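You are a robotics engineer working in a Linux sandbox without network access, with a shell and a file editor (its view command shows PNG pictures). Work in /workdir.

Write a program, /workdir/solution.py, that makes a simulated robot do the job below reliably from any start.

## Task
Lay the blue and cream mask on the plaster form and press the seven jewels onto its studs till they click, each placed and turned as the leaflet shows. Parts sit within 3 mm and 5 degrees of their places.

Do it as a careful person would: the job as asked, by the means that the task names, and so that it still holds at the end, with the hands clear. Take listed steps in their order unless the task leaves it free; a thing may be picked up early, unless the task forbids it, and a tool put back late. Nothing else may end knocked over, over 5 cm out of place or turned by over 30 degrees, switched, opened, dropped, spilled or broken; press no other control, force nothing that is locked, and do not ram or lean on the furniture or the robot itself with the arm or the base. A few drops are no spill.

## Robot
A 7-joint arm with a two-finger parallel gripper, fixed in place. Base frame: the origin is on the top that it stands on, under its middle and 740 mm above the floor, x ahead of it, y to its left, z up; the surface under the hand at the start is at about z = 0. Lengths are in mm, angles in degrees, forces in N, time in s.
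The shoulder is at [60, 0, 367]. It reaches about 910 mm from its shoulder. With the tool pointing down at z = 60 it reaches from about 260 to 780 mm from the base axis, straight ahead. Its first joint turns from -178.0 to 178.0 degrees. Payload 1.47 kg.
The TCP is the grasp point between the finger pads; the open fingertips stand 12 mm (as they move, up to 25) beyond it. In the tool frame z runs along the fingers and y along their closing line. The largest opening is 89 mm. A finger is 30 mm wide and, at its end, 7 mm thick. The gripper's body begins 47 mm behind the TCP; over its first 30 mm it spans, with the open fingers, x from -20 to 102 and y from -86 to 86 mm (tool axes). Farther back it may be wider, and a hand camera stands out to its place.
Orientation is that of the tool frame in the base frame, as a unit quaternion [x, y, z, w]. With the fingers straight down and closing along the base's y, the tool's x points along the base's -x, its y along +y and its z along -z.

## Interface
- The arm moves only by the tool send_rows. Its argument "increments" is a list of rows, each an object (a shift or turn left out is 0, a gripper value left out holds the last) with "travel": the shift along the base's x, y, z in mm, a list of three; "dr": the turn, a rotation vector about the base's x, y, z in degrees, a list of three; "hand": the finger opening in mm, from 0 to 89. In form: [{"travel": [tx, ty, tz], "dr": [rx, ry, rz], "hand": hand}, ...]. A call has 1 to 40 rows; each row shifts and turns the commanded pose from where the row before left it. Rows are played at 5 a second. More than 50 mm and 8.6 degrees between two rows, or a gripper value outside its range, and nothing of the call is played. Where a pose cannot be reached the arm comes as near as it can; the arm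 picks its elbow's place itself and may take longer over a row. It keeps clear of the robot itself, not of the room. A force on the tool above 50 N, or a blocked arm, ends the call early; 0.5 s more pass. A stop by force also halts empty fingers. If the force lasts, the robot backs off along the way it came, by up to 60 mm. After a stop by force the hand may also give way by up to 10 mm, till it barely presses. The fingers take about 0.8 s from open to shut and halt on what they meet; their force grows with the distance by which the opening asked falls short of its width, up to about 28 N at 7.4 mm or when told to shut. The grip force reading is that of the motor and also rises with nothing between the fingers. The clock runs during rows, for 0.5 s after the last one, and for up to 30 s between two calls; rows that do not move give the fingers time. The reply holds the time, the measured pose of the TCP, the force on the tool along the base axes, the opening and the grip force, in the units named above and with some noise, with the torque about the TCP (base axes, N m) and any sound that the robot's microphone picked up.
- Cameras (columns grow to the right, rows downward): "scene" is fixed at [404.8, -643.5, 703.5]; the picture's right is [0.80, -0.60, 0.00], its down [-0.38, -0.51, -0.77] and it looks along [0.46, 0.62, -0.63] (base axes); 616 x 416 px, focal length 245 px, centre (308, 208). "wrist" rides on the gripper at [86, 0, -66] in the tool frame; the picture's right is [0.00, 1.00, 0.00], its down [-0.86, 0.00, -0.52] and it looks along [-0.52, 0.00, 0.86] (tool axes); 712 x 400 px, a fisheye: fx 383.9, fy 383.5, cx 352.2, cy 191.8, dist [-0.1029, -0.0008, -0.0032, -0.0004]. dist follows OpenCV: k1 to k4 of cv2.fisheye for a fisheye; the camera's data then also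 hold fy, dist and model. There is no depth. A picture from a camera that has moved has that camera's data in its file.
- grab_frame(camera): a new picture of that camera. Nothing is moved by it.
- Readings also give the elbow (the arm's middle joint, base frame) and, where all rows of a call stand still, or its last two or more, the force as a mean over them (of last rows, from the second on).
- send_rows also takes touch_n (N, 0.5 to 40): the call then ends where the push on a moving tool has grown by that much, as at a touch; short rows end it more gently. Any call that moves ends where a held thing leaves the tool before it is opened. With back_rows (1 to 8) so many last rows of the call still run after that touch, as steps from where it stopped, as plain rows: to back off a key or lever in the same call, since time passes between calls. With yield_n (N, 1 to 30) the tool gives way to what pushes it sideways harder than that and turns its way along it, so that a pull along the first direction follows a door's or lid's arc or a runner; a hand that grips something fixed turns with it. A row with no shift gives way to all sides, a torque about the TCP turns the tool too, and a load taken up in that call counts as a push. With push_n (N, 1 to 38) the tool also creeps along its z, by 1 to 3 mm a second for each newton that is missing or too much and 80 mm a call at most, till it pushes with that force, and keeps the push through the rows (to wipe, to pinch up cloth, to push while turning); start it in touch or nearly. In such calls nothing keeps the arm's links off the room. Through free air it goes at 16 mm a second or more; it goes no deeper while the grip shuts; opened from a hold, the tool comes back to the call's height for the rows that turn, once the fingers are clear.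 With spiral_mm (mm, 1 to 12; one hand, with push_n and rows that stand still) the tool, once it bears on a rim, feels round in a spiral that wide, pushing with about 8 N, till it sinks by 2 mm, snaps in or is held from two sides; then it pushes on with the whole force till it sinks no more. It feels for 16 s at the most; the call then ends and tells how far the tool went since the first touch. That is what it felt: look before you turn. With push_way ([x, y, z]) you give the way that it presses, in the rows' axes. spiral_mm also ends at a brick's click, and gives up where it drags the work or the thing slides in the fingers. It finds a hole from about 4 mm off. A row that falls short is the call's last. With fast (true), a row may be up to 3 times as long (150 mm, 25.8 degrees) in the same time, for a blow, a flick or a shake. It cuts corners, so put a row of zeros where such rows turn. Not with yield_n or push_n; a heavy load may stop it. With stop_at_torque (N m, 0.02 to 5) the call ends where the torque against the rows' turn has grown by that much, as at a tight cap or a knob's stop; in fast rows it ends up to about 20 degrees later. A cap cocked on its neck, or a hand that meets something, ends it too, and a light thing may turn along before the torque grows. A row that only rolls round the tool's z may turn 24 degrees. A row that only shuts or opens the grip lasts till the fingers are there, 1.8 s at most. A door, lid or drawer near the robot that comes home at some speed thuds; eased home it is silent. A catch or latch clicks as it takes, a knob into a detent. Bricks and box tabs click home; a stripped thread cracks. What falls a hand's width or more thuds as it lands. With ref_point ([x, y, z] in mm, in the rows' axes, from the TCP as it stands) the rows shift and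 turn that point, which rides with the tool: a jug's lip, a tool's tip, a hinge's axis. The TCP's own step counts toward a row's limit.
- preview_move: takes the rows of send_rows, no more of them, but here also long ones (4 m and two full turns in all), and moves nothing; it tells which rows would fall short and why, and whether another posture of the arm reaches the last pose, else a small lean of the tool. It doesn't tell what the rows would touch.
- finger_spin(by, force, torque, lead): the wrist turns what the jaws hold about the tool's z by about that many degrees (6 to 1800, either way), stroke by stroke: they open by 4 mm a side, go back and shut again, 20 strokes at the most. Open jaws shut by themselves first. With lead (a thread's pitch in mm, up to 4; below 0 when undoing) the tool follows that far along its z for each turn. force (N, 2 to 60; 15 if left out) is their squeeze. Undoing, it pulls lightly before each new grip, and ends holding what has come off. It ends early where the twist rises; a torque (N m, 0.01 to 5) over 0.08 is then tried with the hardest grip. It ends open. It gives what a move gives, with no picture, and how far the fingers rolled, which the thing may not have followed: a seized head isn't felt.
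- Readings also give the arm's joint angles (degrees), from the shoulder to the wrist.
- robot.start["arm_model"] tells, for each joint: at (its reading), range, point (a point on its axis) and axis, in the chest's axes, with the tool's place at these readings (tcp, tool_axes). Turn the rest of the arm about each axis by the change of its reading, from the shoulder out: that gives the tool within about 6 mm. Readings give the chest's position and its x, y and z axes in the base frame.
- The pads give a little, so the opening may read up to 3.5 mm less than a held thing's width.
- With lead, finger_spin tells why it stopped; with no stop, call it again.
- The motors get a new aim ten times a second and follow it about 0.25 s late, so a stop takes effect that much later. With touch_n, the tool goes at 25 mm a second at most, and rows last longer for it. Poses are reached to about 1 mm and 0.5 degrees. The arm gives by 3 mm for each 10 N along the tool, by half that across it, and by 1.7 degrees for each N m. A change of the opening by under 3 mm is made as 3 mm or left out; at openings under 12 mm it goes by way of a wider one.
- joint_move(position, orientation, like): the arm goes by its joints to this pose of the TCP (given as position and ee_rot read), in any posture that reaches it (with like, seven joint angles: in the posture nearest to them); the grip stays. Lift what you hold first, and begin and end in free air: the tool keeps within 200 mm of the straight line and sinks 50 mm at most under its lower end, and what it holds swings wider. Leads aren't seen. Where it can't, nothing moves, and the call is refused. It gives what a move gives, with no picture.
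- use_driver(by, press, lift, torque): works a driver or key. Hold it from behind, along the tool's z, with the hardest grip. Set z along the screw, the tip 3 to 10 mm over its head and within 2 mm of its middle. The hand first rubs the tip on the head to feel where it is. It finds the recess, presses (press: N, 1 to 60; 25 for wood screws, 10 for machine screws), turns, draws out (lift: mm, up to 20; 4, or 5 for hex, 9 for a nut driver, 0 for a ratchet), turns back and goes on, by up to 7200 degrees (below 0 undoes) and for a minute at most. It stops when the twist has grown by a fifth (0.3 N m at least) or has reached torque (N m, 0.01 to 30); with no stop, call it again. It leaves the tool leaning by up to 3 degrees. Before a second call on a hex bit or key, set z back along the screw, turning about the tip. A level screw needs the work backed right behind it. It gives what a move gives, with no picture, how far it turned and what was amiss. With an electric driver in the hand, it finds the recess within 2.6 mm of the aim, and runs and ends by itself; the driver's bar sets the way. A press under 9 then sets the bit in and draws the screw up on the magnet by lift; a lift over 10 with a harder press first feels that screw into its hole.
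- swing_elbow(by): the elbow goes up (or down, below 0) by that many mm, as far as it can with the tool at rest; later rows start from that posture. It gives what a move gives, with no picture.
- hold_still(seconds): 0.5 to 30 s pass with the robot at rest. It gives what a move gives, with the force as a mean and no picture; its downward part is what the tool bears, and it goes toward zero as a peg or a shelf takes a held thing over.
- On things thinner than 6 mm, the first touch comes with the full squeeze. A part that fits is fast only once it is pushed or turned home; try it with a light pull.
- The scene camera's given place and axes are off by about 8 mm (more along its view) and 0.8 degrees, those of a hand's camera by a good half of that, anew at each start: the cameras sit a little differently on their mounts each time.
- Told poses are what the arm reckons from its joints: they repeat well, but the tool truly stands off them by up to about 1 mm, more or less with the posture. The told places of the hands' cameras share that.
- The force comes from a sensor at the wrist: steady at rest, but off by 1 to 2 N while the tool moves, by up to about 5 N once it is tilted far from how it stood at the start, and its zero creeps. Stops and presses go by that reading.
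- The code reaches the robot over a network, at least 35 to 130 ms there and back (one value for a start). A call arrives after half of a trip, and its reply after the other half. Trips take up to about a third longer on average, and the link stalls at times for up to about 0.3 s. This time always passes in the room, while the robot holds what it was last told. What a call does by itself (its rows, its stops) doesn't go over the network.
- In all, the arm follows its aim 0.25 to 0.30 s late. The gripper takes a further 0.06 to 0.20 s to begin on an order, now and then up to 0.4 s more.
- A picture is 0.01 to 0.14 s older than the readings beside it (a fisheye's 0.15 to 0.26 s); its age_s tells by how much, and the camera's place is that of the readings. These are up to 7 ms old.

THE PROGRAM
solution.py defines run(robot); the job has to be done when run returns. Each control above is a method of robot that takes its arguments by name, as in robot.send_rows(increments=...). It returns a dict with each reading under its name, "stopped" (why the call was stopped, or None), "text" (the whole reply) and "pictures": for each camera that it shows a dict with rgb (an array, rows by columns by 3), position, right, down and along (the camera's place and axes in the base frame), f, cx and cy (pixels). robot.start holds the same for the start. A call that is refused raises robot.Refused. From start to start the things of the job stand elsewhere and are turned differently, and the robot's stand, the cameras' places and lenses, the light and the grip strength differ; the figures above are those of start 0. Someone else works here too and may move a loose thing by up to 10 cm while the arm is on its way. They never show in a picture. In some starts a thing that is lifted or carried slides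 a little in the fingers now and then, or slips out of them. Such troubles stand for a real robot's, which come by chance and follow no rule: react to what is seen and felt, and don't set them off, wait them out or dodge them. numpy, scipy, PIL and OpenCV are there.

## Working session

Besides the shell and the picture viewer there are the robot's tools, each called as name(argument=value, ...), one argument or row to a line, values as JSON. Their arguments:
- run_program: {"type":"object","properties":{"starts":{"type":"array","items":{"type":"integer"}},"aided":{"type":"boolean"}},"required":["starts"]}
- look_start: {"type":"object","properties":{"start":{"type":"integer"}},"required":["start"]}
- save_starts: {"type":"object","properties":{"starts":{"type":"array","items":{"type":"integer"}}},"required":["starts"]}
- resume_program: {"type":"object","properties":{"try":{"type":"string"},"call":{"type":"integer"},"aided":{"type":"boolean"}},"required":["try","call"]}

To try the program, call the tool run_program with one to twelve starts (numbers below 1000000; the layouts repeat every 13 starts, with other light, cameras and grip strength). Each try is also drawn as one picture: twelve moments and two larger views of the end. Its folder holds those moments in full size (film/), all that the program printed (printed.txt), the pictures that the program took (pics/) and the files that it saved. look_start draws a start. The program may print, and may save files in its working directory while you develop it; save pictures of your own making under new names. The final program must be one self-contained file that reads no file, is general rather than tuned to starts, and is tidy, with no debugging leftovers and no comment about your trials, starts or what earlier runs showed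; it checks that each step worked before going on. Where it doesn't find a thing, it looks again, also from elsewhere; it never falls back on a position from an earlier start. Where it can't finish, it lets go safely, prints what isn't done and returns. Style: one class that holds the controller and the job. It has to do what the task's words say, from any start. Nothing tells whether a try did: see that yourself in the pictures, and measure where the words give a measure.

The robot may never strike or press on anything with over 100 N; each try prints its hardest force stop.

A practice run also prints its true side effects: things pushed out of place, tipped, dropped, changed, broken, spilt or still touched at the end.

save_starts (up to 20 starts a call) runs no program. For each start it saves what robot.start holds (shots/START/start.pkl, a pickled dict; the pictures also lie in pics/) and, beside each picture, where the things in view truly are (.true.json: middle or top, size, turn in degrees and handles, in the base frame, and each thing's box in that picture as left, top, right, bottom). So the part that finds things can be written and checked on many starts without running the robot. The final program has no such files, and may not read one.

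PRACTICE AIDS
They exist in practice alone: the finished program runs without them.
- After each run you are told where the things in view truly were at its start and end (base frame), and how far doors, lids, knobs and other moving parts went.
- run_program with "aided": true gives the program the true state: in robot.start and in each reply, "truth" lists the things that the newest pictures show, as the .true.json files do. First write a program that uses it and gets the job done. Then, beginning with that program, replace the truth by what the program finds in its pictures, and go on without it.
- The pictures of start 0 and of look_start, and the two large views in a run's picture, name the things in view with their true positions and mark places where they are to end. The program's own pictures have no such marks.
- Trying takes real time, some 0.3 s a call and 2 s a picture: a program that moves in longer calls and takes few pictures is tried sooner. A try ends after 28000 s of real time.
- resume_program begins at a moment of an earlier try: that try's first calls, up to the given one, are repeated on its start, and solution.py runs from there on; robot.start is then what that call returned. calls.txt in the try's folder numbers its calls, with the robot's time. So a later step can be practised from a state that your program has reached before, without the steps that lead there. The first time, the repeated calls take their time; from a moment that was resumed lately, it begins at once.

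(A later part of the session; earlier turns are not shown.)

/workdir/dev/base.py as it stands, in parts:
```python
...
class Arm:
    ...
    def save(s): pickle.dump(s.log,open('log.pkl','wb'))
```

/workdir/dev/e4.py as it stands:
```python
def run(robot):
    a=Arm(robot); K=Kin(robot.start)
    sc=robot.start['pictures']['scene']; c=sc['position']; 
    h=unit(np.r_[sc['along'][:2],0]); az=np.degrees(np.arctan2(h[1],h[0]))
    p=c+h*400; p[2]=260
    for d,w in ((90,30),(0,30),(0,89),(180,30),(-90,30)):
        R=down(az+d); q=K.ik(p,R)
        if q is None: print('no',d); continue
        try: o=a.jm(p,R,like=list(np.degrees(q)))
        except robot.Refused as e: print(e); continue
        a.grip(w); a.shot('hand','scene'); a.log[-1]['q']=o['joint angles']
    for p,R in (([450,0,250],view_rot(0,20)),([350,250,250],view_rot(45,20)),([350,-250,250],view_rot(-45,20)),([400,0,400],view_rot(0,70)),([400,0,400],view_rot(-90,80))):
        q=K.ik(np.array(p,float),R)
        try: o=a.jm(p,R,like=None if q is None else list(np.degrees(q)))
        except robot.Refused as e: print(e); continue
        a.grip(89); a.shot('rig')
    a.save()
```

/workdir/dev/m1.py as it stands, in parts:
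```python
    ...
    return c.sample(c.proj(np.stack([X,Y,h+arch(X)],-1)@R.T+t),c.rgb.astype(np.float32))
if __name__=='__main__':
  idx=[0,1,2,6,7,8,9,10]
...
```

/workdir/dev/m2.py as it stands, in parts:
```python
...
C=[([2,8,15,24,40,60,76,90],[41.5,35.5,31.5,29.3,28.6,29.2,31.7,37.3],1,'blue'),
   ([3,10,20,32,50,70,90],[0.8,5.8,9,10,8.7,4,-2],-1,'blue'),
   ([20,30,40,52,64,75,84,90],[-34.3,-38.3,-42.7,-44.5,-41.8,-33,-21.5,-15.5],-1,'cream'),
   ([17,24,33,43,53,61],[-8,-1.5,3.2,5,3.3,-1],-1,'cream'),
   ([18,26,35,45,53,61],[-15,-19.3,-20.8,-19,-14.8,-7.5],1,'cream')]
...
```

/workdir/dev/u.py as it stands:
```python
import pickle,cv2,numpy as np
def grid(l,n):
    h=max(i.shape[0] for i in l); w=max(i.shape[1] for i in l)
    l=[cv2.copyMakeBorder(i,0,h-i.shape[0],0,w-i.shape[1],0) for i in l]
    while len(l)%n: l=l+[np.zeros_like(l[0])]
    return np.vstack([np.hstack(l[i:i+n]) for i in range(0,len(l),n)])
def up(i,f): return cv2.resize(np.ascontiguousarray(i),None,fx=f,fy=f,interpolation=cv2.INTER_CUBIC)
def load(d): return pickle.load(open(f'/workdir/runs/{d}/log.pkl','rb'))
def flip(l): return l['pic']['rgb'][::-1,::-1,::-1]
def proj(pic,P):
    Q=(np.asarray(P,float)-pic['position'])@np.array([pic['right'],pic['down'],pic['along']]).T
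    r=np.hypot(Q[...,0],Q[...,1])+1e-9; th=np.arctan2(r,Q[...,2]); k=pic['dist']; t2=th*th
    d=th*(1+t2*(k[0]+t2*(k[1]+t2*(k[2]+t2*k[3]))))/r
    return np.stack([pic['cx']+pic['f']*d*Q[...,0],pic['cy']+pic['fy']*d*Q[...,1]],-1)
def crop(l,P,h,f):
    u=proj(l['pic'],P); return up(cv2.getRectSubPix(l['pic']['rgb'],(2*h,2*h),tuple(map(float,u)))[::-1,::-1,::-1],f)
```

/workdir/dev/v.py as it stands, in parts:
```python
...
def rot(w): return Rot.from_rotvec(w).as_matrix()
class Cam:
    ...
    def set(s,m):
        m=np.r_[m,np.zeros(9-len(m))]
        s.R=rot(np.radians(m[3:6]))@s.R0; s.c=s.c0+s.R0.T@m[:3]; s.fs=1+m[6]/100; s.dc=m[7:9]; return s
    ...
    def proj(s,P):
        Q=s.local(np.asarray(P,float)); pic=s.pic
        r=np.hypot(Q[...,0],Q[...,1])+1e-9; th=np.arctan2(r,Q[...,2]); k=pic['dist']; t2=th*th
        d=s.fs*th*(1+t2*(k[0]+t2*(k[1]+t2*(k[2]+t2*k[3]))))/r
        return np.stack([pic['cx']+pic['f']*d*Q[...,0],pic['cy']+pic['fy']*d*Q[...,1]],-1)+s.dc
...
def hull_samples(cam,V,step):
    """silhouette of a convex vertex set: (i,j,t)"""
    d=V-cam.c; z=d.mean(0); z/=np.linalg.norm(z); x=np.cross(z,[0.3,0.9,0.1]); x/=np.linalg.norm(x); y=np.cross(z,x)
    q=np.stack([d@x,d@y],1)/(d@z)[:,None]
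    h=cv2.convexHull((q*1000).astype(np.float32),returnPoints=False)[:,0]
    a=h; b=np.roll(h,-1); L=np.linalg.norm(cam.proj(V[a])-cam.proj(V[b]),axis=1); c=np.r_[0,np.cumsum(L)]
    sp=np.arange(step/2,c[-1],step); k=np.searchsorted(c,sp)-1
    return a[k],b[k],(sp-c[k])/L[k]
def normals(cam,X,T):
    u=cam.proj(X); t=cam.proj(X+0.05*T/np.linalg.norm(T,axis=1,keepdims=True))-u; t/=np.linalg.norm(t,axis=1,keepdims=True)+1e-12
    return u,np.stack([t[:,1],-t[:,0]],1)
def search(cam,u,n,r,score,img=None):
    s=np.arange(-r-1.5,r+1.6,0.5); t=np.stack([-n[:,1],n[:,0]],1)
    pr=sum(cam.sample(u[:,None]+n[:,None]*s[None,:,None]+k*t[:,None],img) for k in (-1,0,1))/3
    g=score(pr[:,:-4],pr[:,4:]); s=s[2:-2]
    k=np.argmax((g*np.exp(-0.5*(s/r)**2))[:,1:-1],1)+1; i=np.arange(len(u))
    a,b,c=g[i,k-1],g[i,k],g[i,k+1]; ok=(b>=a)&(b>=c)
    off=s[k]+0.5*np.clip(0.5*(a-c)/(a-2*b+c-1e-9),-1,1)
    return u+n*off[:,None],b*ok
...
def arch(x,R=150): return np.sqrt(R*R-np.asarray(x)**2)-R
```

View /workdir/pics/a.png

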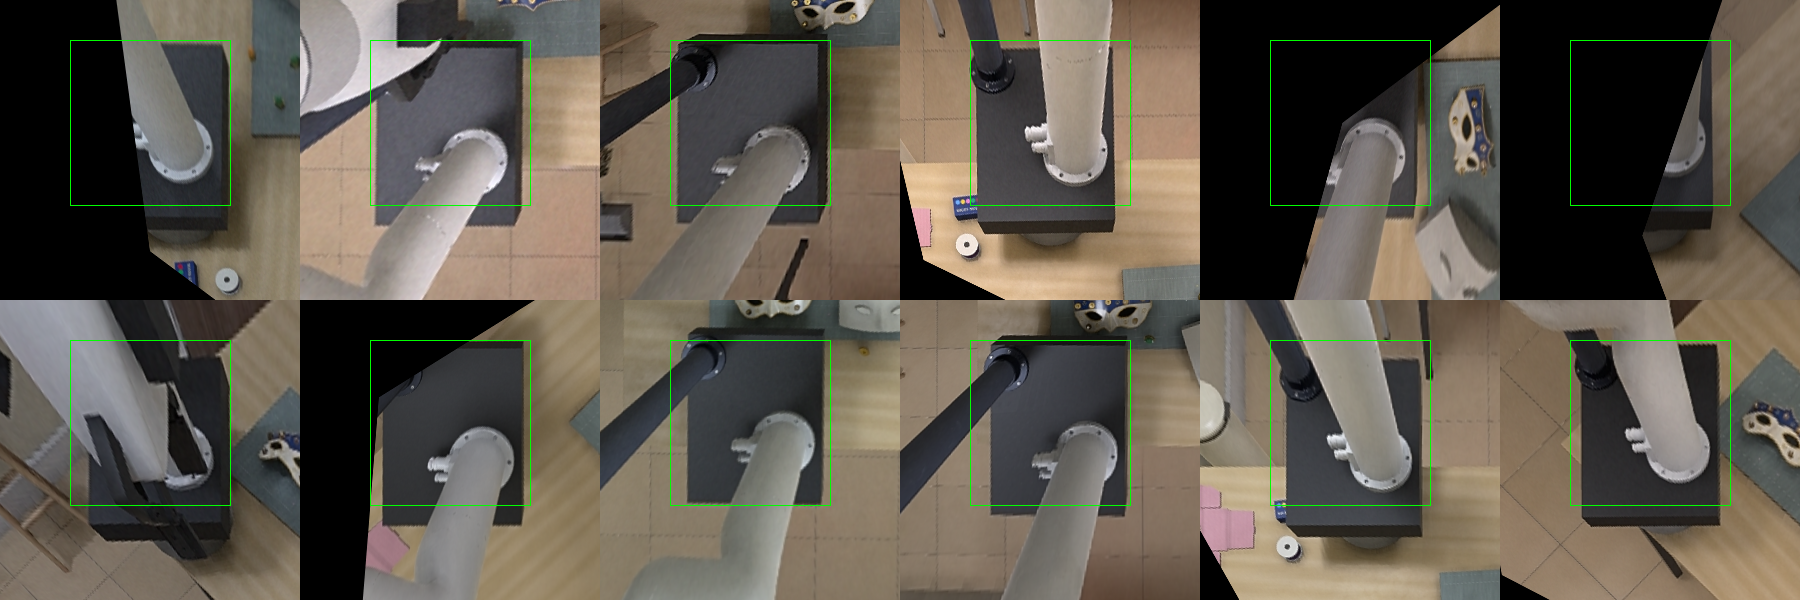

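```bash
cd /workdir
cat > dev/j1.py <<'EOF'
from dev.v import *
import json
L=load('006_start3'); C=[Cam(l['pic']) for l in L]; T=[json.loads(l['name']) for l in L]
def outline(kind,s):
    if kind=='p': a=np.radians(np.arange(0,360,10)); return s[0]*np.c_[np.cos(a),np.sin(a)]
    if kind=='o': h,c=s[1],s[2]; q=np.array([[h,h-c],[h-c,h]]); return np.vstack([q,q[::-1]*[-1,1],-q,q[::-1]*[1,-1]])
    if kind=='g': u=np.linspace(-1,1,21); w=s[4]*(1-np.abs(u)**s[5])**s[8]; return np.vstack([np.c_[-u*s[3],w][:-1],np.c_[u*s[3],-w][:-1]])
    if kind=='r': b=np.arccos(s[6]/s[7]); a=np.pi/2+np.linspace(b,2*np.pi-b,25); return np.vstack([[0,s[7]],s[6]*np.c_[np.cos(a),np.sin(a)]])
def verts(kind,s):
    O=outline(kind,s); hc=s[9]; rings=[(1,0),(1,hc),(s[10],s[11]),(s[12],s[13]),(s[14],s[15])]
    return np.vstack([np.c_[O*k,O[:,0]*0+z] for k,z in rings])
s0=np.array([9.5,8,2.5,14,8.5,2,10.5,19.5,1,7.5,.8,10.3,.6,12.6,.35,14])
kinds='orgp'; P0=[]
for k in kinds:
    t=[t for t in T if t['name'][0]==k][0]; P0.append([t['centre'][0],t['centre'][1],9,t['yaw']])
P0=np.array(P0,float); a=np.radians(P0[1,3]); P0[1,:2]-=4.5*np.array([-np.sin(a),np.cos(a)])
x=np.r_[np.zeros(6),P0.ravel(),s0]
def W(x,k):
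    p=x[6:22].reshape(4,4)[kinds.index(k)]; return verts(k,x[22:])@rot([0,0,np.radians(p[3])]).T+p[:3]
for c in C: c.lin=(c.rgb.astype(np.float32)/255)**2.2; c.ch=c.rgb.astype(np.float32)/(c.rgb.astype(np.float32).sum(-1,keepdims=True)+10)
for r in (12,8,5,3,2,2):
    obs=[]
    for c,t in zip(C,T):
        V=W(x,t['name'][0]); c.set(x[:6]); a,b,f=hull_samples(c,V,3); X=V[a]+(V[b]-V[a])*f[:,None]
        u,n=normals(c,X,V[b]-V[a]); q,g=search(c,u,n,r,lambda i,o:np.linalg.norm(i-o,axis=-1),c.ch if r>3 else c.lin); k=g>.02
        obs.append((a[k],b[k],f[k],q[k],n[k]))
    def res(x):
        out=[]; VV={k:W(x,k) for k in kinds}
        for c,t,(a,b,f,q,n) in zip(C,T,obs):
            V=VV[t['name'][0]]; out.append(((c.set(x[:6]).proj(V[a]+(V[b]-V[a])*f[:,None])-q)*n).sum(1))
        return np.r_[np.concatenate(out),x[:3]/5,x[3:6]/.5,(x[22:]-s0)*(30 if r>5 else 1),(x[[33,35]]-s0[[11,13]])*10,(x[21]-P0[3,3])]
    o=least_squares(res,x,loss='cauchy',f_scale=max(.4,r/5),max_nfev=12); x=o.x
    print(r,np.median(abs(o.fun)).round(3),x[:6].round(2),x[22:].round(2))
print(x[6:22].reshape(4,4).round(2)); np.save('dev/m3.npy',x[:6]); np.save('dev/j3.npy',x)
ims=[]
for i in (0,2,3,9,11,13,17,18,23,25,27,31):
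    c=C[i]; k=T[i]['name'][0]; V=W(x,k); u0=c.proj(V.mean(0)).round(); I=up(cv2.getRectSubPix(c.rgb,(121,121),tuple(u0))[...,::-1],3.6)
    for ring in V.reshape(5,-1,3): cv2.polylines(I,[((c.proj(ring)-u0+60.5)*3.6*16-8).astype(np.int32)],True,(255,255,255),1,cv2.LINE_AA,4)
    ims.append(I[40:-40,20:-20][::-1,::-1])
cv2.imwrite('pics/a.png',grid(ims,4))
EOF
python3 -m dev.j1
```

```text
12 1.146 [-2.7   0.06  0.97  0.28 -0.17 -0.47] [ 8.72  8.04  2.54 13.95  8.    1.95 10.04 19.51  1.07  8.06  0.85 10.3   0.61 12.61  0.32 14.07]
8 0.628 [-3.01 -0.03  5.52  0.41 -0.26  0.33] [ 8.69  8.    2.51 13.6   8.03  2.   10.03 18.89  1.1   6.92  0.82 10.31  0.55 12.6   0.32 13.96]
5 0.507 [-3.09 -0.09  7.02  0.45 -0.29  0.37] [ 8.69  7.93  2.54 13.41  8.    2.04 10.01 18.67  1.09  6.67  0.8  10.27  0.52 12.58  0.41 13.19]
3 0.538 [-3.33  0.19 11.37  0.34 -0.5   0.58] [ 8.48  7.65  2.4  13.08  7.76  2.28  9.7  18.05  1.25  6.3   0.78 10.28  0.49 12.58  0.58 12.14]
2 0.356 [-3.42  0.78 12.93  0.04 -0.59  0.7 ] [ 8.51  7.57  2.39 12.88  7.68  2.18  9.59 17.83  1.13  6.07  0.77 10.29  0.4  12.6   0.64 11.45]
2 0.326 [-3.56  0.81 13.46  0.02 -0.68  0.84] [ 8.58  7.55  2.36 12.84  7.61  2.26  9.59 17.79  1.15  5.82  0.76 10.29  0.36 12.6   0.68 11.06]
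[[ 259.46 -381.25    9.05  -55.56]
 [ 290.05 -303.22    8.97  122.96]
 [ 358.27 -243.27    8.67   63.57]
 [ 369.38 -380.78    8.87   -9.01]]
```

View /workdir/pics/a.png

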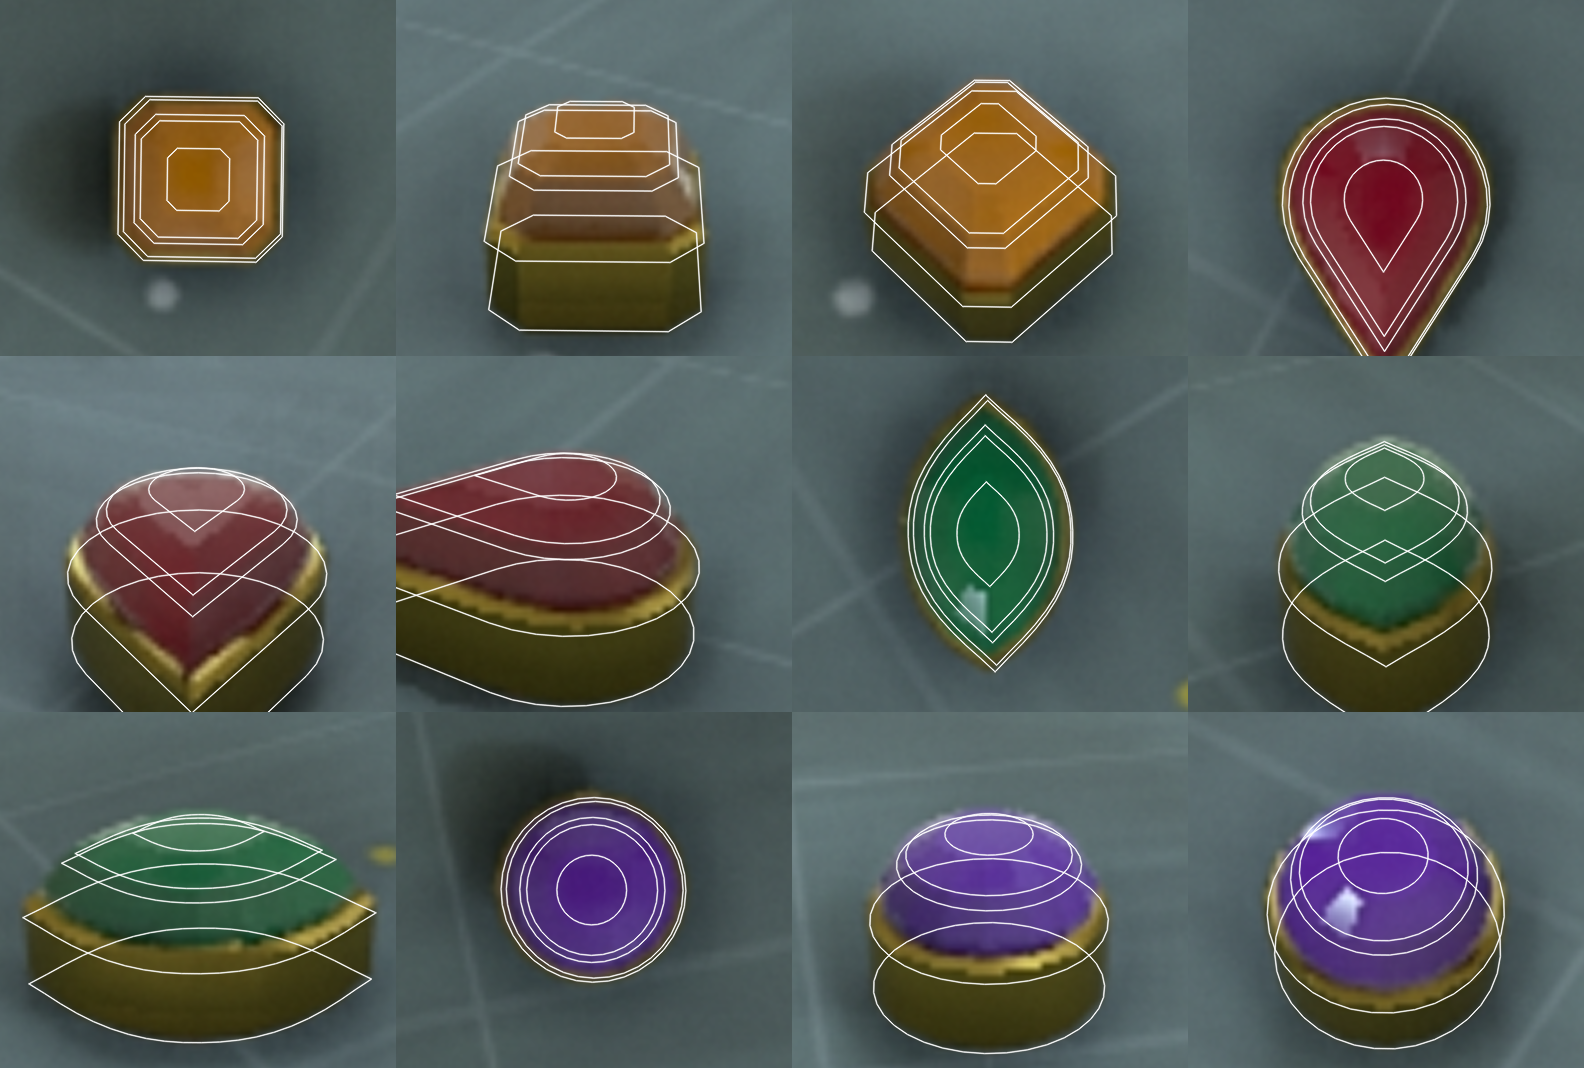

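```bash
cd /workdir; cat > dev/c1.py <<'EOF'
from dev.v import *
import json,os
def pj(pic,P):
    if 'dist' in pic: return proj(pic,P)
    Q=(P-pic['position'])@np.array([pic['right'],pic['down'],pic['along']]).T
    return Q[...,:2]/Q[...,2:]*pic['f']+[pic['cx'],pic['cy']]
TR={}
for s in sorted(map(int,os.listdir('shots'))):
    for c in ('wrist','scene'):
        for t in json.load(open(f'shots/{s}/pics/000_{c}.true.json'))['things']:
            l=TR.setdefault(s%13,[])
            if not any(o['name']==t['name'] and np.linalg.norm(np.subtract(o['centre'],t['centre']))<5 for o in l): l.append(t)
json.dump(TR,open('dev/truth.json','w'))
if __name__=='__main__':
  print({k:len(v) for k,v in TR.items()})
  out={}
  for s in sorted(map(int,os.listdir('shots'))):
    d=pickle.load(open(f'shots/{s}/start.pkl','rb')); T={t['name']:t for t in TR[s%13]}
    if 'jewel project board' not in T: continue
    for c in ('wrist','scene'):
        pic=d['pictures'][c]; h,w=pic['rgb'].shape[:2]
        def col(t,P):
            u=pj(pic,P@rot([0,0,np.radians(t['yaw'])]).T+[*t['centre'][:2],0]).round().astype(int); k=(u[:,0]>0)&(u[:,0]<w)&(u[:,1]>0)&(u[:,1]<(260 if c=='wrist' else h))
            if k.mean()<.3: return [np.nan]*3
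            v=np.log(pic['rgb'][u[k,1],u[k,0]]+2.); return np.median(np.c_[v[:,0]-v[:,1],v[:,2]-v[:,1],v[:,1]],0)
        g=np.random.rand(400,3)*2-1; B=T['jewel project board']
        out.setdefault(c,[]).append(np.r_[col(B,g*[380,110,0]+[0,0,9]),col(B,g*[300,40,0]+[0,-190,0]),col(T['plaster face form'],g*[50,35,0]+[0,0,50])])
  for c in out:
    A=np.array(out[c]); print(c,'board  wood  form (log r/g, b/g, g)'); print(np.nanpercentile(A,[0,10,50,90,100],axis=0).round(2))
    print('rel board',np.nanpercentile(A[:,3:]-np.tile(A[:,:3],2),[0,10,50,90,100],axis=0).round(2))
EOF
python3 -m dev.c1
```

```text
{0: 11, 1: 11, 2: 11, 3: 11, 4: 10, 5: 9, 6: 11, 7: 11, 8: 11, 9: 11, 10: 10, 11: 11, 12: 11}
wrist board  wood  form (log r/g, b/g, g)
[[-0.18 -0.09  4.47  0.02 -0.29  4.69 -0.07 -0.11  4.86]
 [-0.13 -0.05  4.5   0.05 -0.23  4.81 -0.02 -0.07  4.89]
 [-0.09 -0.02  4.75  0.11 -0.2   5.05  0.02 -0.04  5.14]
 [-0.03  0.03  4.87  0.17 -0.15  5.16  0.06  0.    5.29]
 [-0.01  0.06  5.04  0.21 -0.07  5.33  0.09  0.03  5.42]]
rel board [[ 0.12 -0.24  0.19  0.09 -0.04  0.29]
 [ 0.17 -0.22  0.2   0.1  -0.04  0.31]
 [ 0.21 -0.2   0.31  0.11 -0.03  0.41]
 [ 0.22 -0.17  0.36  0.11 -0.01  0.47]
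 [ 0.23 -0.04  0.4   0.12 -0.01  0.52]]
scene board  wood  form (log r/g, b/g, g)
[[-0.17 -0.08  4.33  0.05 -0.29  4.57 -0.06 -0.11  4.68]
 [-0.12 -0.04  4.5   0.08 -0.25  4.81 -0.02 -0.07  4.85]
 [-0.09  0.    4.67  0.12 -0.2   4.94  0.02 -0.04  5.06]
 [-0.04  0.02  4.85  0.15 -0.17  5.13  0.05 -0.    5.25]
 [-0.02  0.04  4.96  0.2  -0.17  5.2   0.09  0.01  5.35]]
rel board [[ 0.18 -0.23  0.01  0.08 -0.05  0.2 ]
 [ 0.19 -0.22  0.2   0.1  -0.04  0.27]
 [ 0.2  -0.2   0.3   0.11 -0.03  0.4 ]
 [ 0.22 -0.18  0.34  0.11 -0.02  0.47]
 [ 0.23 -0.17  0.38  0.11 -0.02  0.48]]
```

```bash
mkdir -p /workdir/src; cd /workdir; cat > src/p0_head.py <<'EOF'
"""Lay the mask on the plaster form and press the seven jewels onto its studs.

Lengths are in mm, angles in degrees, forces in N. Poses are 4x4 matrices in the
base frame. The form's and the mask's frames have x along the arch, y toward the
brow and their origin under the middle. A jewel's frame has its origin in the
mouth of its socket and z toward the stone.
"""
from types import SimpleNamespace

import cv2
import numpy as np
from scipy import ndimage
from scipy.interpolate import CubicSpline
from scipy.spatial.transform import Rotation

X, Y, Z = np.eye(3)

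# The robot.
SHOULDER = np.array([60.0, 0.0, 0.0])
LENS = np.array([86.0, 0.0, -66.0])
SIGHT = np.array([-0.5173, 0.0, 0.8558])
STAND_PLATE = ((-135, -130, 62), (138, 208, 101))
STAND_POSTS = ((60, 0, 68, 420), (0, 0, 115, 65), (-115, 168, 45, 1200))
WIDE_OPEN = 89.0

# The board, the leaflet, the form and the mask.
BOARD_HALF = np.array([400.0, 130.0])
BOARD_TOP = 9.0
LEAFLET_HALF, LEAFLET_TOP, LEAFLET_LEAN = 210.0, 265.0, 27.0
ARCH_RADIUS = 150.0
FORM_HALF = np.array([95.0, 53.0])
FORM_TOP = 46.0
MASK_TOP = 35.4
MASK_SEAT = np.array([0.0, 1.5, 12.2])
BOSS_RADIUS, STUD_HEIGHT = 6.3, 4.7
BOSSES = np.array([[0, 23, 36.3], [39, 18, 33.35], [-39, 18, 33.35], [77, 15, 20.5],
                   [-77, 15, 20.5], [54, -32, 30.0], [-54, -32, 30.0]])
# Right-hand edges of the gold lines: x, y, the side the gold is on, the colour beside it.
MASK_LINES = (
    ((2, 8, 15, 24, 40, 60, 76, 90), (41.5, 36.4, 32.4, 29.9, 28.8, 29.8, 32.6, 37.9), 1, "blue"),
    ((3, 10, 20, 32, 50, 70, 90), (-0.3, 4.7, 8.1, 9.5, 8.1, 3.4, -3.0), -1, "blue"),
    ((20, 30, 40, 52, 64, 75, 84, 90), (-34.4, -38.1, -42.6, -44.5, -41.6, -32.9, -20.9, -15.3), -1, "cream"),
    ((17, 24, 33, 43, 53, 61), (-7.4, -0.6, 3.8, 5.1, 3.2, -1.0), -1, "cream"),
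    ((18, 26, 35, 45, 53, 61), (-15.7, -19.7, -21.2, -19.9, -16.1, -8.8), 1, "cream"))

# The jewels: rings (share of the outline, height) of the gold cup and of the stone.
CUP_RINGS = ((1.0, 0.0), (1.0, 7.0), (0.92, 7.5))
STONE_RINGS = ((0.92, 7.5), (0.82, 10.3), (0.6, 12.6), (0.35, 14.0))
JEWEL_MIDDLE = np.array([0.0, 0.0, 6.0])
SAME_AFTER = {"red": 360, "green": 180, "purple": 0, "orange": 90}
# The leaflet's steps: which jewel goes on which boss, with its axes along the mask's.
LEAFLET = (("red", 0), ("green", 1), ("green", 2), ("purple", 3), ("purple", 4),
           ("orange", 5), ("orange", 6))


def unit(v):
    v = np.asarray(v, float)
    return v / (np.linalg.norm(v, axis=-1, keepdims=True) + 1e-12)


def turn(axis, degrees):
    """Rotation matrix, or a stack of them, about an axis."""
    return Rotation.from_rotvec(unit(axis) * np.radians(degrees)[..., None]).as_matrix()


def turn_vector(matrix):
    return np.degrees(Rotation.from_matrix(matrix).as_rotvec())


def frame(rotation=np.eye(3), origin=(0, 0, 0)):
    rotation, origin = np.asarray(rotation, float), np.asarray(origin, float)
    pose = np.zeros(np.broadcast_shapes(rotation.shape[:-2], origin.shape[:-1]) + (4, 4))
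    pose[..., :3, :3], pose[..., :3, 3], pose[..., 3, 3] = rotation, origin, 1
    return pose


def inverse(pose):
    return np.linalg.inv(pose)


def place(pose, points):
    """Points of a frame (or of each of a stack of frames) in the frame above it."""
    points = np.asarray(points, float)
    if pose.ndim == 2 or points.ndim == 1:
        return (points @ np.swapaxes(pose[..., :3, :3], -1, -2)) + pose[..., :3, 3]
    return points @ np.swapaxes(pose[..., :3, :3], -1, -2) + pose[..., None, :3, 3]


def shifted(pose, shift):
    return frame(pose[..., :3, :3], pose[..., :3, 3] + shift)


def nudged(pose, step, pivot=(0, 0, 0)):
    """The pose after a shift and a turn (six numbers, base axes) about its point pivot."""
    step = np.asarray(step, float)
    rotation = Rotation.from_rotvec(np.radians(step[..., 3:])).as_matrix() @ pose[:3, :3]
    return frame(rotation, place(pose, pivot) + step[..., :3] - rotation @ np.asarray(pivot, float))


def gap_between(a, b):
    """Distance and angle between two poses."""
    return (np.linalg.norm(a[:3, 3] - b[:3, 3]),
            np.linalg.norm(turn_vector(a[:3, :3] @ b[:3, :3].T)))


def azimuth(v):
    return np.degrees(np.arctan2(v[..., 1], v[..., 0]))


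def tilt_of(pose):
    return np.degrees(np.arccos(np.clip(pose[..., 2, 2], -1, 1)))


def wrapped(degrees, period=360):
    return (degrees + period / 2) % period - period / 2


def hand_turn(heading, dip=0.0):
    """Fingers down with the camera toward heading; dip lowers the camera's side."""
    heading, dip = np.broadcast_arrays(np.asarray(heading, float), np.asarray(dip, float))
    return turn(Z, heading) @ np.diag([1.0, -1.0, -1.0]) @ turn(Y, -dip)


def lattice(*axes):
    return np.stack(np.meshgrid(*axes, indexing="ij"), -1).reshape(-1, len(axes)).astype(float)


def box_distance(points, low, high):
    beyond = np.maximum(np.subtract(low, points), points - np.asarray(high))
    return np.linalg.norm(np.maximum(beyond, 0), axis=-1) + np.minimum(beyond.max(-1), 0)


def arch(x):
    return np.sqrt(ARCH_RADIUS ** 2 - np.minimum(np.square(x), 1e4)) - ARCH_RADIUS


def fingertip(opening):
    """How far the fingertips stand beyond the TCP; they swing on 55 mm links."""
    return np.sqrt(55 ** 2 - (opening / 2 - 9) ** 2) - 30


def hand_shape(opening):
    """Points on the hand in the tool frame, and the room each of them needs."""
    half, tip, spread = opening / 2, fingertip(opening), 0.37 * (opening - 30)
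    pads = lattice(np.linspace(-15, 15, 7), (half, half + 7), tip - np.array([0, 5, 10, 18, 28]))
    ribs = lattice((-9, 0, 9), (half + 11,), tip - np.array([16, 26]))
    links = np.vstack([lattice((-15, 15), (y,), (z,)) for y, z in np.linspace(
        (half + 18, tip - 38), (62 + spread, -50 - spread), 4)])
    body = np.vstack([lattice((back, 0, front), np.linspace(-side, side, 5), (z,)) for z, back, front, side in (
        (-47, -22, 30, 50), (-80, -28, 33, 50), (-115, -33, 36, 48), (-155, -38, 38, 55),
        (-200, -38, 38, 38), (-250, -42, 42, 42))])
    fittings = np.vstack([lattice((-55,), (-17, 17), (-76, -98, -120)),
                          lattice((70, 86, 102), (-16, 16), (-58, -80, -100))])
    fingers = np.vstack([pads, ribs, links])
    room = np.r_[np.zeros(len(pads)), np.ones(len(ribs)), np.full(len(links), 3.0)]
    return (np.vstack([fingers, fingers * [1, -1, 1], body, fittings]),
            np.r_[room, room, np.full(len(body) + len(fittings), 6.0)])


def outline(kind):
    """A jewel's outline from above, anticlockwise."""
    if kind == "orange":
        corner = np.array([[8, 5.5], [5.5, 8]])
        return np.vstack([corner, corner[::-1] * [-1, 1], -corner, corner[::-1] * [1, -1]])
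    if kind == "green":
        along = np.linspace(1, -1, 15)[:-1]
        side = np.c_[14 * along, 8.5 * (1 - along ** 2)]
        return np.vstack([side, -side])
    if kind == "red":
        start = np.arccos(10.5 / 19.5)
        angles = np.pi / 2 + np.linspace(start, 2 * np.pi - start, 19)
        return np.vstack([[0, 19.5], 10.5 * np.c_[np.cos(angles), np.sin(angles)]])
    angles = np.radians(np.arange(0, 360, 15))
    return 9.5 * np.c_[np.cos(angles), np.sin(angles)]


def jewel_corners(kind):
    edge = outline(kind)
    return np.vstack([np.c_[edge * share, np.full(len(edge), z)] for share, z in CUP_RINGS + STONE_RINGS[1:]])
EOF
cat > src/p2_arm.py <<'EOF'

    # ------------------------------------------------------------------ the arm's geometry

    def chain(self, joints):
        """Tool poses, joint points and joint axes for a stack of joint angles."""
        model = self.arm
        rotation, shift = np.tile(np.eye(3), (len(joints), 1, 1)), np.zeros((len(joints), 3))
        points, axes = [], []
        for angle, point, axis in zip((joints - model.zero).T, model.points, model.axes):
            points.append(rotation @ point + shift)
            axes.append(rotation @ axis)
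            rotation = rotation @ turn(axis, angle)
            shift = points[-1] - rotation @ point
        return frame(rotation, shift) @ model.tool, np.stack(points, 1), np.stack(axes, 1)

    def postures(self, poses):
        """Elbow-up joint angles for a stack of tool poses, and which of them can be taken."""
        joints = np.tile([0.0, 20, 0, 110, 0, 60, 0], (len(poses), 1))
        joints[:, 0] = azimuth(poses[:, :3, 3] - 250 * poses[:, :3, 2] - SHOULDER)
        across = np.einsum("nij,ni->nj", self.chain(joints)[0][:, :3, :3], poses[:, :3, 0])
        joints[:, 6] = azimuth(across)
        moving = [0, 1, 3, 4, 5, 6]
        for _ in range(30):
            tool, points, axes = self.chain(joints)
            miss = np.c_[(poses[:, :3, 3] - tool[:, :3, 3]) / 300,
                         np.radians(turn_vector(poses[:, :3, :3] @ np.swapaxes(tool[:, :3, :3], 1, 2)))]
            slopes = np.concatenate([np.cross(axes, tool[:, None, :3, 3] - points) / 300, axes], 2)[:, moving]
            normal = slopes @ np.swapaxes(slopes, 1, 2) + 1e-3 * np.eye(6)
            step = np.degrees(np.linalg.solve(normal, slopes @ miss[..., None])[..., 0])
            joints[:, moving] += step * np.minimum(1, 20 / (np.abs(step).max(1, keepdims=True) + 1e-9))
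            joints[:, :6] = np.clip(joints[:, :6], [-170, -100, 0, 22, -150, 10], [170, 110, 0, 176, 150, 150])
        joints[:, 6] = wrapped(joints[:, 6])
        return joints, (np.linalg.norm(miss, axis=1) < 2e-3) & (np.abs(joints[:, 6]) < 163)

    # ------------------------------------------------------------------ room to move

    def distance(self, points, ignore=()):
        """Distance from points to the table and the known things on it."""
        reach = np.minimum(points[..., 2], box_distance(points, *STAND_PLATE) - 4)
        for x, y, radius, top in STAND_POSTS:
            aside = np.hypot(points[..., 0] - x, points[..., 1] - y) - radius
            reach = np.minimum(reach, np.maximum(aside, points[..., 2] - top))
        if self.board is not None:
            local = place(inverse(self.board), points)
            reach = np.minimum(reach, box_distance(local, (*-BOARD_HALF, -50), (*BOARD_HALF, BOARD_TOP)))
        if self.leaflet is not None:
            x, y, z = np.moveaxis(place(inverse(self.leaflet.pose), points), -1, 0)
            lean = np.radians(LEAFLET_LEAN)
            front = z * np.sin(lean) - y * np.cos(lean)
            reach = np.minimum(reach, np.max([front, np.abs(x) - self.leaflet.half, z - LEAFLET_TOP - 10], 0) - 5)
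        for name, pose, top, half in (("form", self.form, FORM_TOP, FORM_HALF), ("mask", self.mask, MASK_TOP, (95, 47))):
            if pose is not None and name not in ignore:
                x, y, z = np.moveaxis(place(inverse(pose), points), -1, 0)
                aside = np.maximum(np.abs(x) - half[0], np.abs(y) - half[1])
                reach = np.minimum(reach, np.maximum(aside, z - top - arch(x) - 10) - 2)
        for jewel in self.loose + self.set:
            if not any(jewel is other for other in ignore):
                local = place(inverse(jewel.pose), points)
                edge = outline(jewel.kind or "red")
                reach = np.minimum(reach, box_distance(local, (*edge.min(0), 0), (*edge.max(0), 14)) - jewel.doubt)
        return reach

    def clearance(self, poses, opening, ignore=(), joints=None):
        """Least spare room of the hand, and with joints of the forearm too, at each pose."""
        points, room = hand_shape(opening)
        spare = (self.distance(place(poses, points), ignore) - room).min(-1)
        if joints is not None:
            _, pivots, axes = self.chain(joints)
            forearm = pivots[:, None, 5] - axes[:, None, 4] * np.array([0, 70, 140, 210, 280])[:, None]
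            spare = np.minimum(spare, self.distance(forearm, ignore).min(-1) - 62)
        return spare

    def workable(self, poses, opening, spare, ignore=()):
        """Which of the poses the arm can take with that much spare room."""
        joints, fine = self.postures(poses)
        return fine & (self.clearance(poses, opening, ignore, joints) >= spare)

    # ------------------------------------------------------------------ moving

    def note(self, reply):
        self.reply = reply
        self.tool = frame(Rotation.from_quat(reply["ee_rot"]).as_matrix(), reply["position"])
        self.joints = np.array(reply["joint angles"], float)
        self.opening = reply["gripper_width"]
        return reply

    def rows_through(self, poses, stride, swing=8.0):
        """Rows from where the tool stands through the poses."""
        rows, last = [], self.tool
        for pose in poses:
            shift, spin = pose[:3, 3] - last[:3, 3], turn_vector(pose[:3, :3] @ last[:3, :3].T)
            count = int(np.ceil(max(np.linalg.norm(shift) / stride, np.linalg.norm(spin) / swing, 1e-9)))
            rows += [{"travel": (shift / count).tolist(), "dr": (spin / count).tolist()}] * count
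            last = pose
        return rows

    def play(self, rows, **options):
        """Send rows; false if they were stopped."""
        for first in range(0, len(rows), 40):
            if self.note(self.robot.send_rows(increments=rows[first:first + 40], **options))["stopped"]:
                return False
        return True

    def glide(self, pose, stride=20.0, **options):
        """Go straight to a pose; false if the move was stopped."""
        return self.play(self.rows_through([pose], stride), **options)

    def settle_at(self, pose):
        """Take out what is left of the way to a pose close by."""
        for _ in range(3):
            off, askew = gap_between(self.tool, pose)
            if off < 0.25 and askew < 0.25:
                break
            self.glide(pose, 5.0)

    def grip(self, opening):
        self.note(self.robot.send_rows(increments=[{"hand": float(opening)}]))
        self.note(self.robot.hold_still(seconds=0.5))

    def route(self, goal):
        """Tool poses along a free way to the goal, or None."""
        ends = np.array([self.tool, goal])
        for height in (0, 110, 160, 220, 290, 350):
            raised = shifted(ends, np.maximum(height - ends[:, 2, 3], 0)[:, None] * Z)
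            outward = (raised[:, :3, 3] - SHOULDER) * [1, 1, 0]
            span = np.linalg.norm(outward, axis=1, keepdims=True)
            if height > 200:
                raised = shifted(raised, unit(outward) * (np.clip(span, 300, 520) - span))
            (first, last), fine = self.postures(raised)
            if not fine[1]:
                continue
            if not fine[0]:
                first = self.joints
            probe = self.chain(np.linspace(first, last, 21))[0]
            steps = np.array([gap_between(a, b) for a, b in zip(probe, probe[1:])]).max(0) * 20
            joints = np.linspace(first, last, 2 + int(max(steps[0] / self.pace, steps[1] / 7.8)))
            path = self.chain(joints)[0]
            ramps = [shifted(end, np.linspace(0, 1, 9)[:, None] * (top - end)[:3, 3]) for end, top in zip(ends, raised)]
            at_ends = self.room_with_load(ends)
            if (all(self.room_with_load(ramp).min() >= min(here - 0.5, 4) for ramp, here in zip(ramps, at_ends))
                    and self.room_with_load(path, joints).min() >= min(at_ends.min() - 0.5 if height == 0 else 12, 12)):
                return [raised[0], *path[1:-1], raised[1], goal]
        return None

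    def room_with_load(self, poses, joints=None):
        spare = self.clearance(poses, self.opening, joints=joints)
        if self.load is not None:
            spare = np.minimum(spare, self.distance(place(poses, self.load)).min(-1))
        return spare

    def travel(self, goal):
        """Go to a pose in free air by a free way; false if it was not reached."""
        for _ in range(2):
            if abs(self.joints[2]) > 30:
                self.straighten()
            path = self.route(goal)
            if path is None:
                return False
            rows = self.rows_through(path, self.pace + 2, 8.4)
            if not self.play(rows):
                return False
            off, askew = gap_between(self.tool, goal)
            if off < 4 and askew < 2:
                self.settle_at(goal)
                return True
            self.straighten()
        return False

    def straighten(self):
        """Bring the arm into its elbow-up posture, well above the table."""
        here = self.tool[:3, 3]
        outward = (here - SHOULDER) * [1, 1, 0]
        spot = SHOULDER + unit(outward) * np.clip(np.linalg.norm(outward), 330, 430) + max(here[2], 300) * Z
        self.play(self.rows_through([shifted(self.tool, max(200 - here[2], 0) * Z),
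                                     frame(self.tool[:3, :3], spot)], self.pace))
        side = np.clip(wrapped(azimuth(self.tool[:3, 0]) - azimuth(outward)), -120, 120)
        pose = frame(hand_turn(azimuth(outward) + side), spot)
        try:
            self.note(self.robot.joint_move(
                position=spot.tolist(), orientation=Rotation.from_matrix(pose[:3, :3]).as_quat().tolist(),
                like=self.postures(pose[None])[0][0].tolist()))
        except self.robot.Refused:
            pass
EOF
```

```text
(no output)
```

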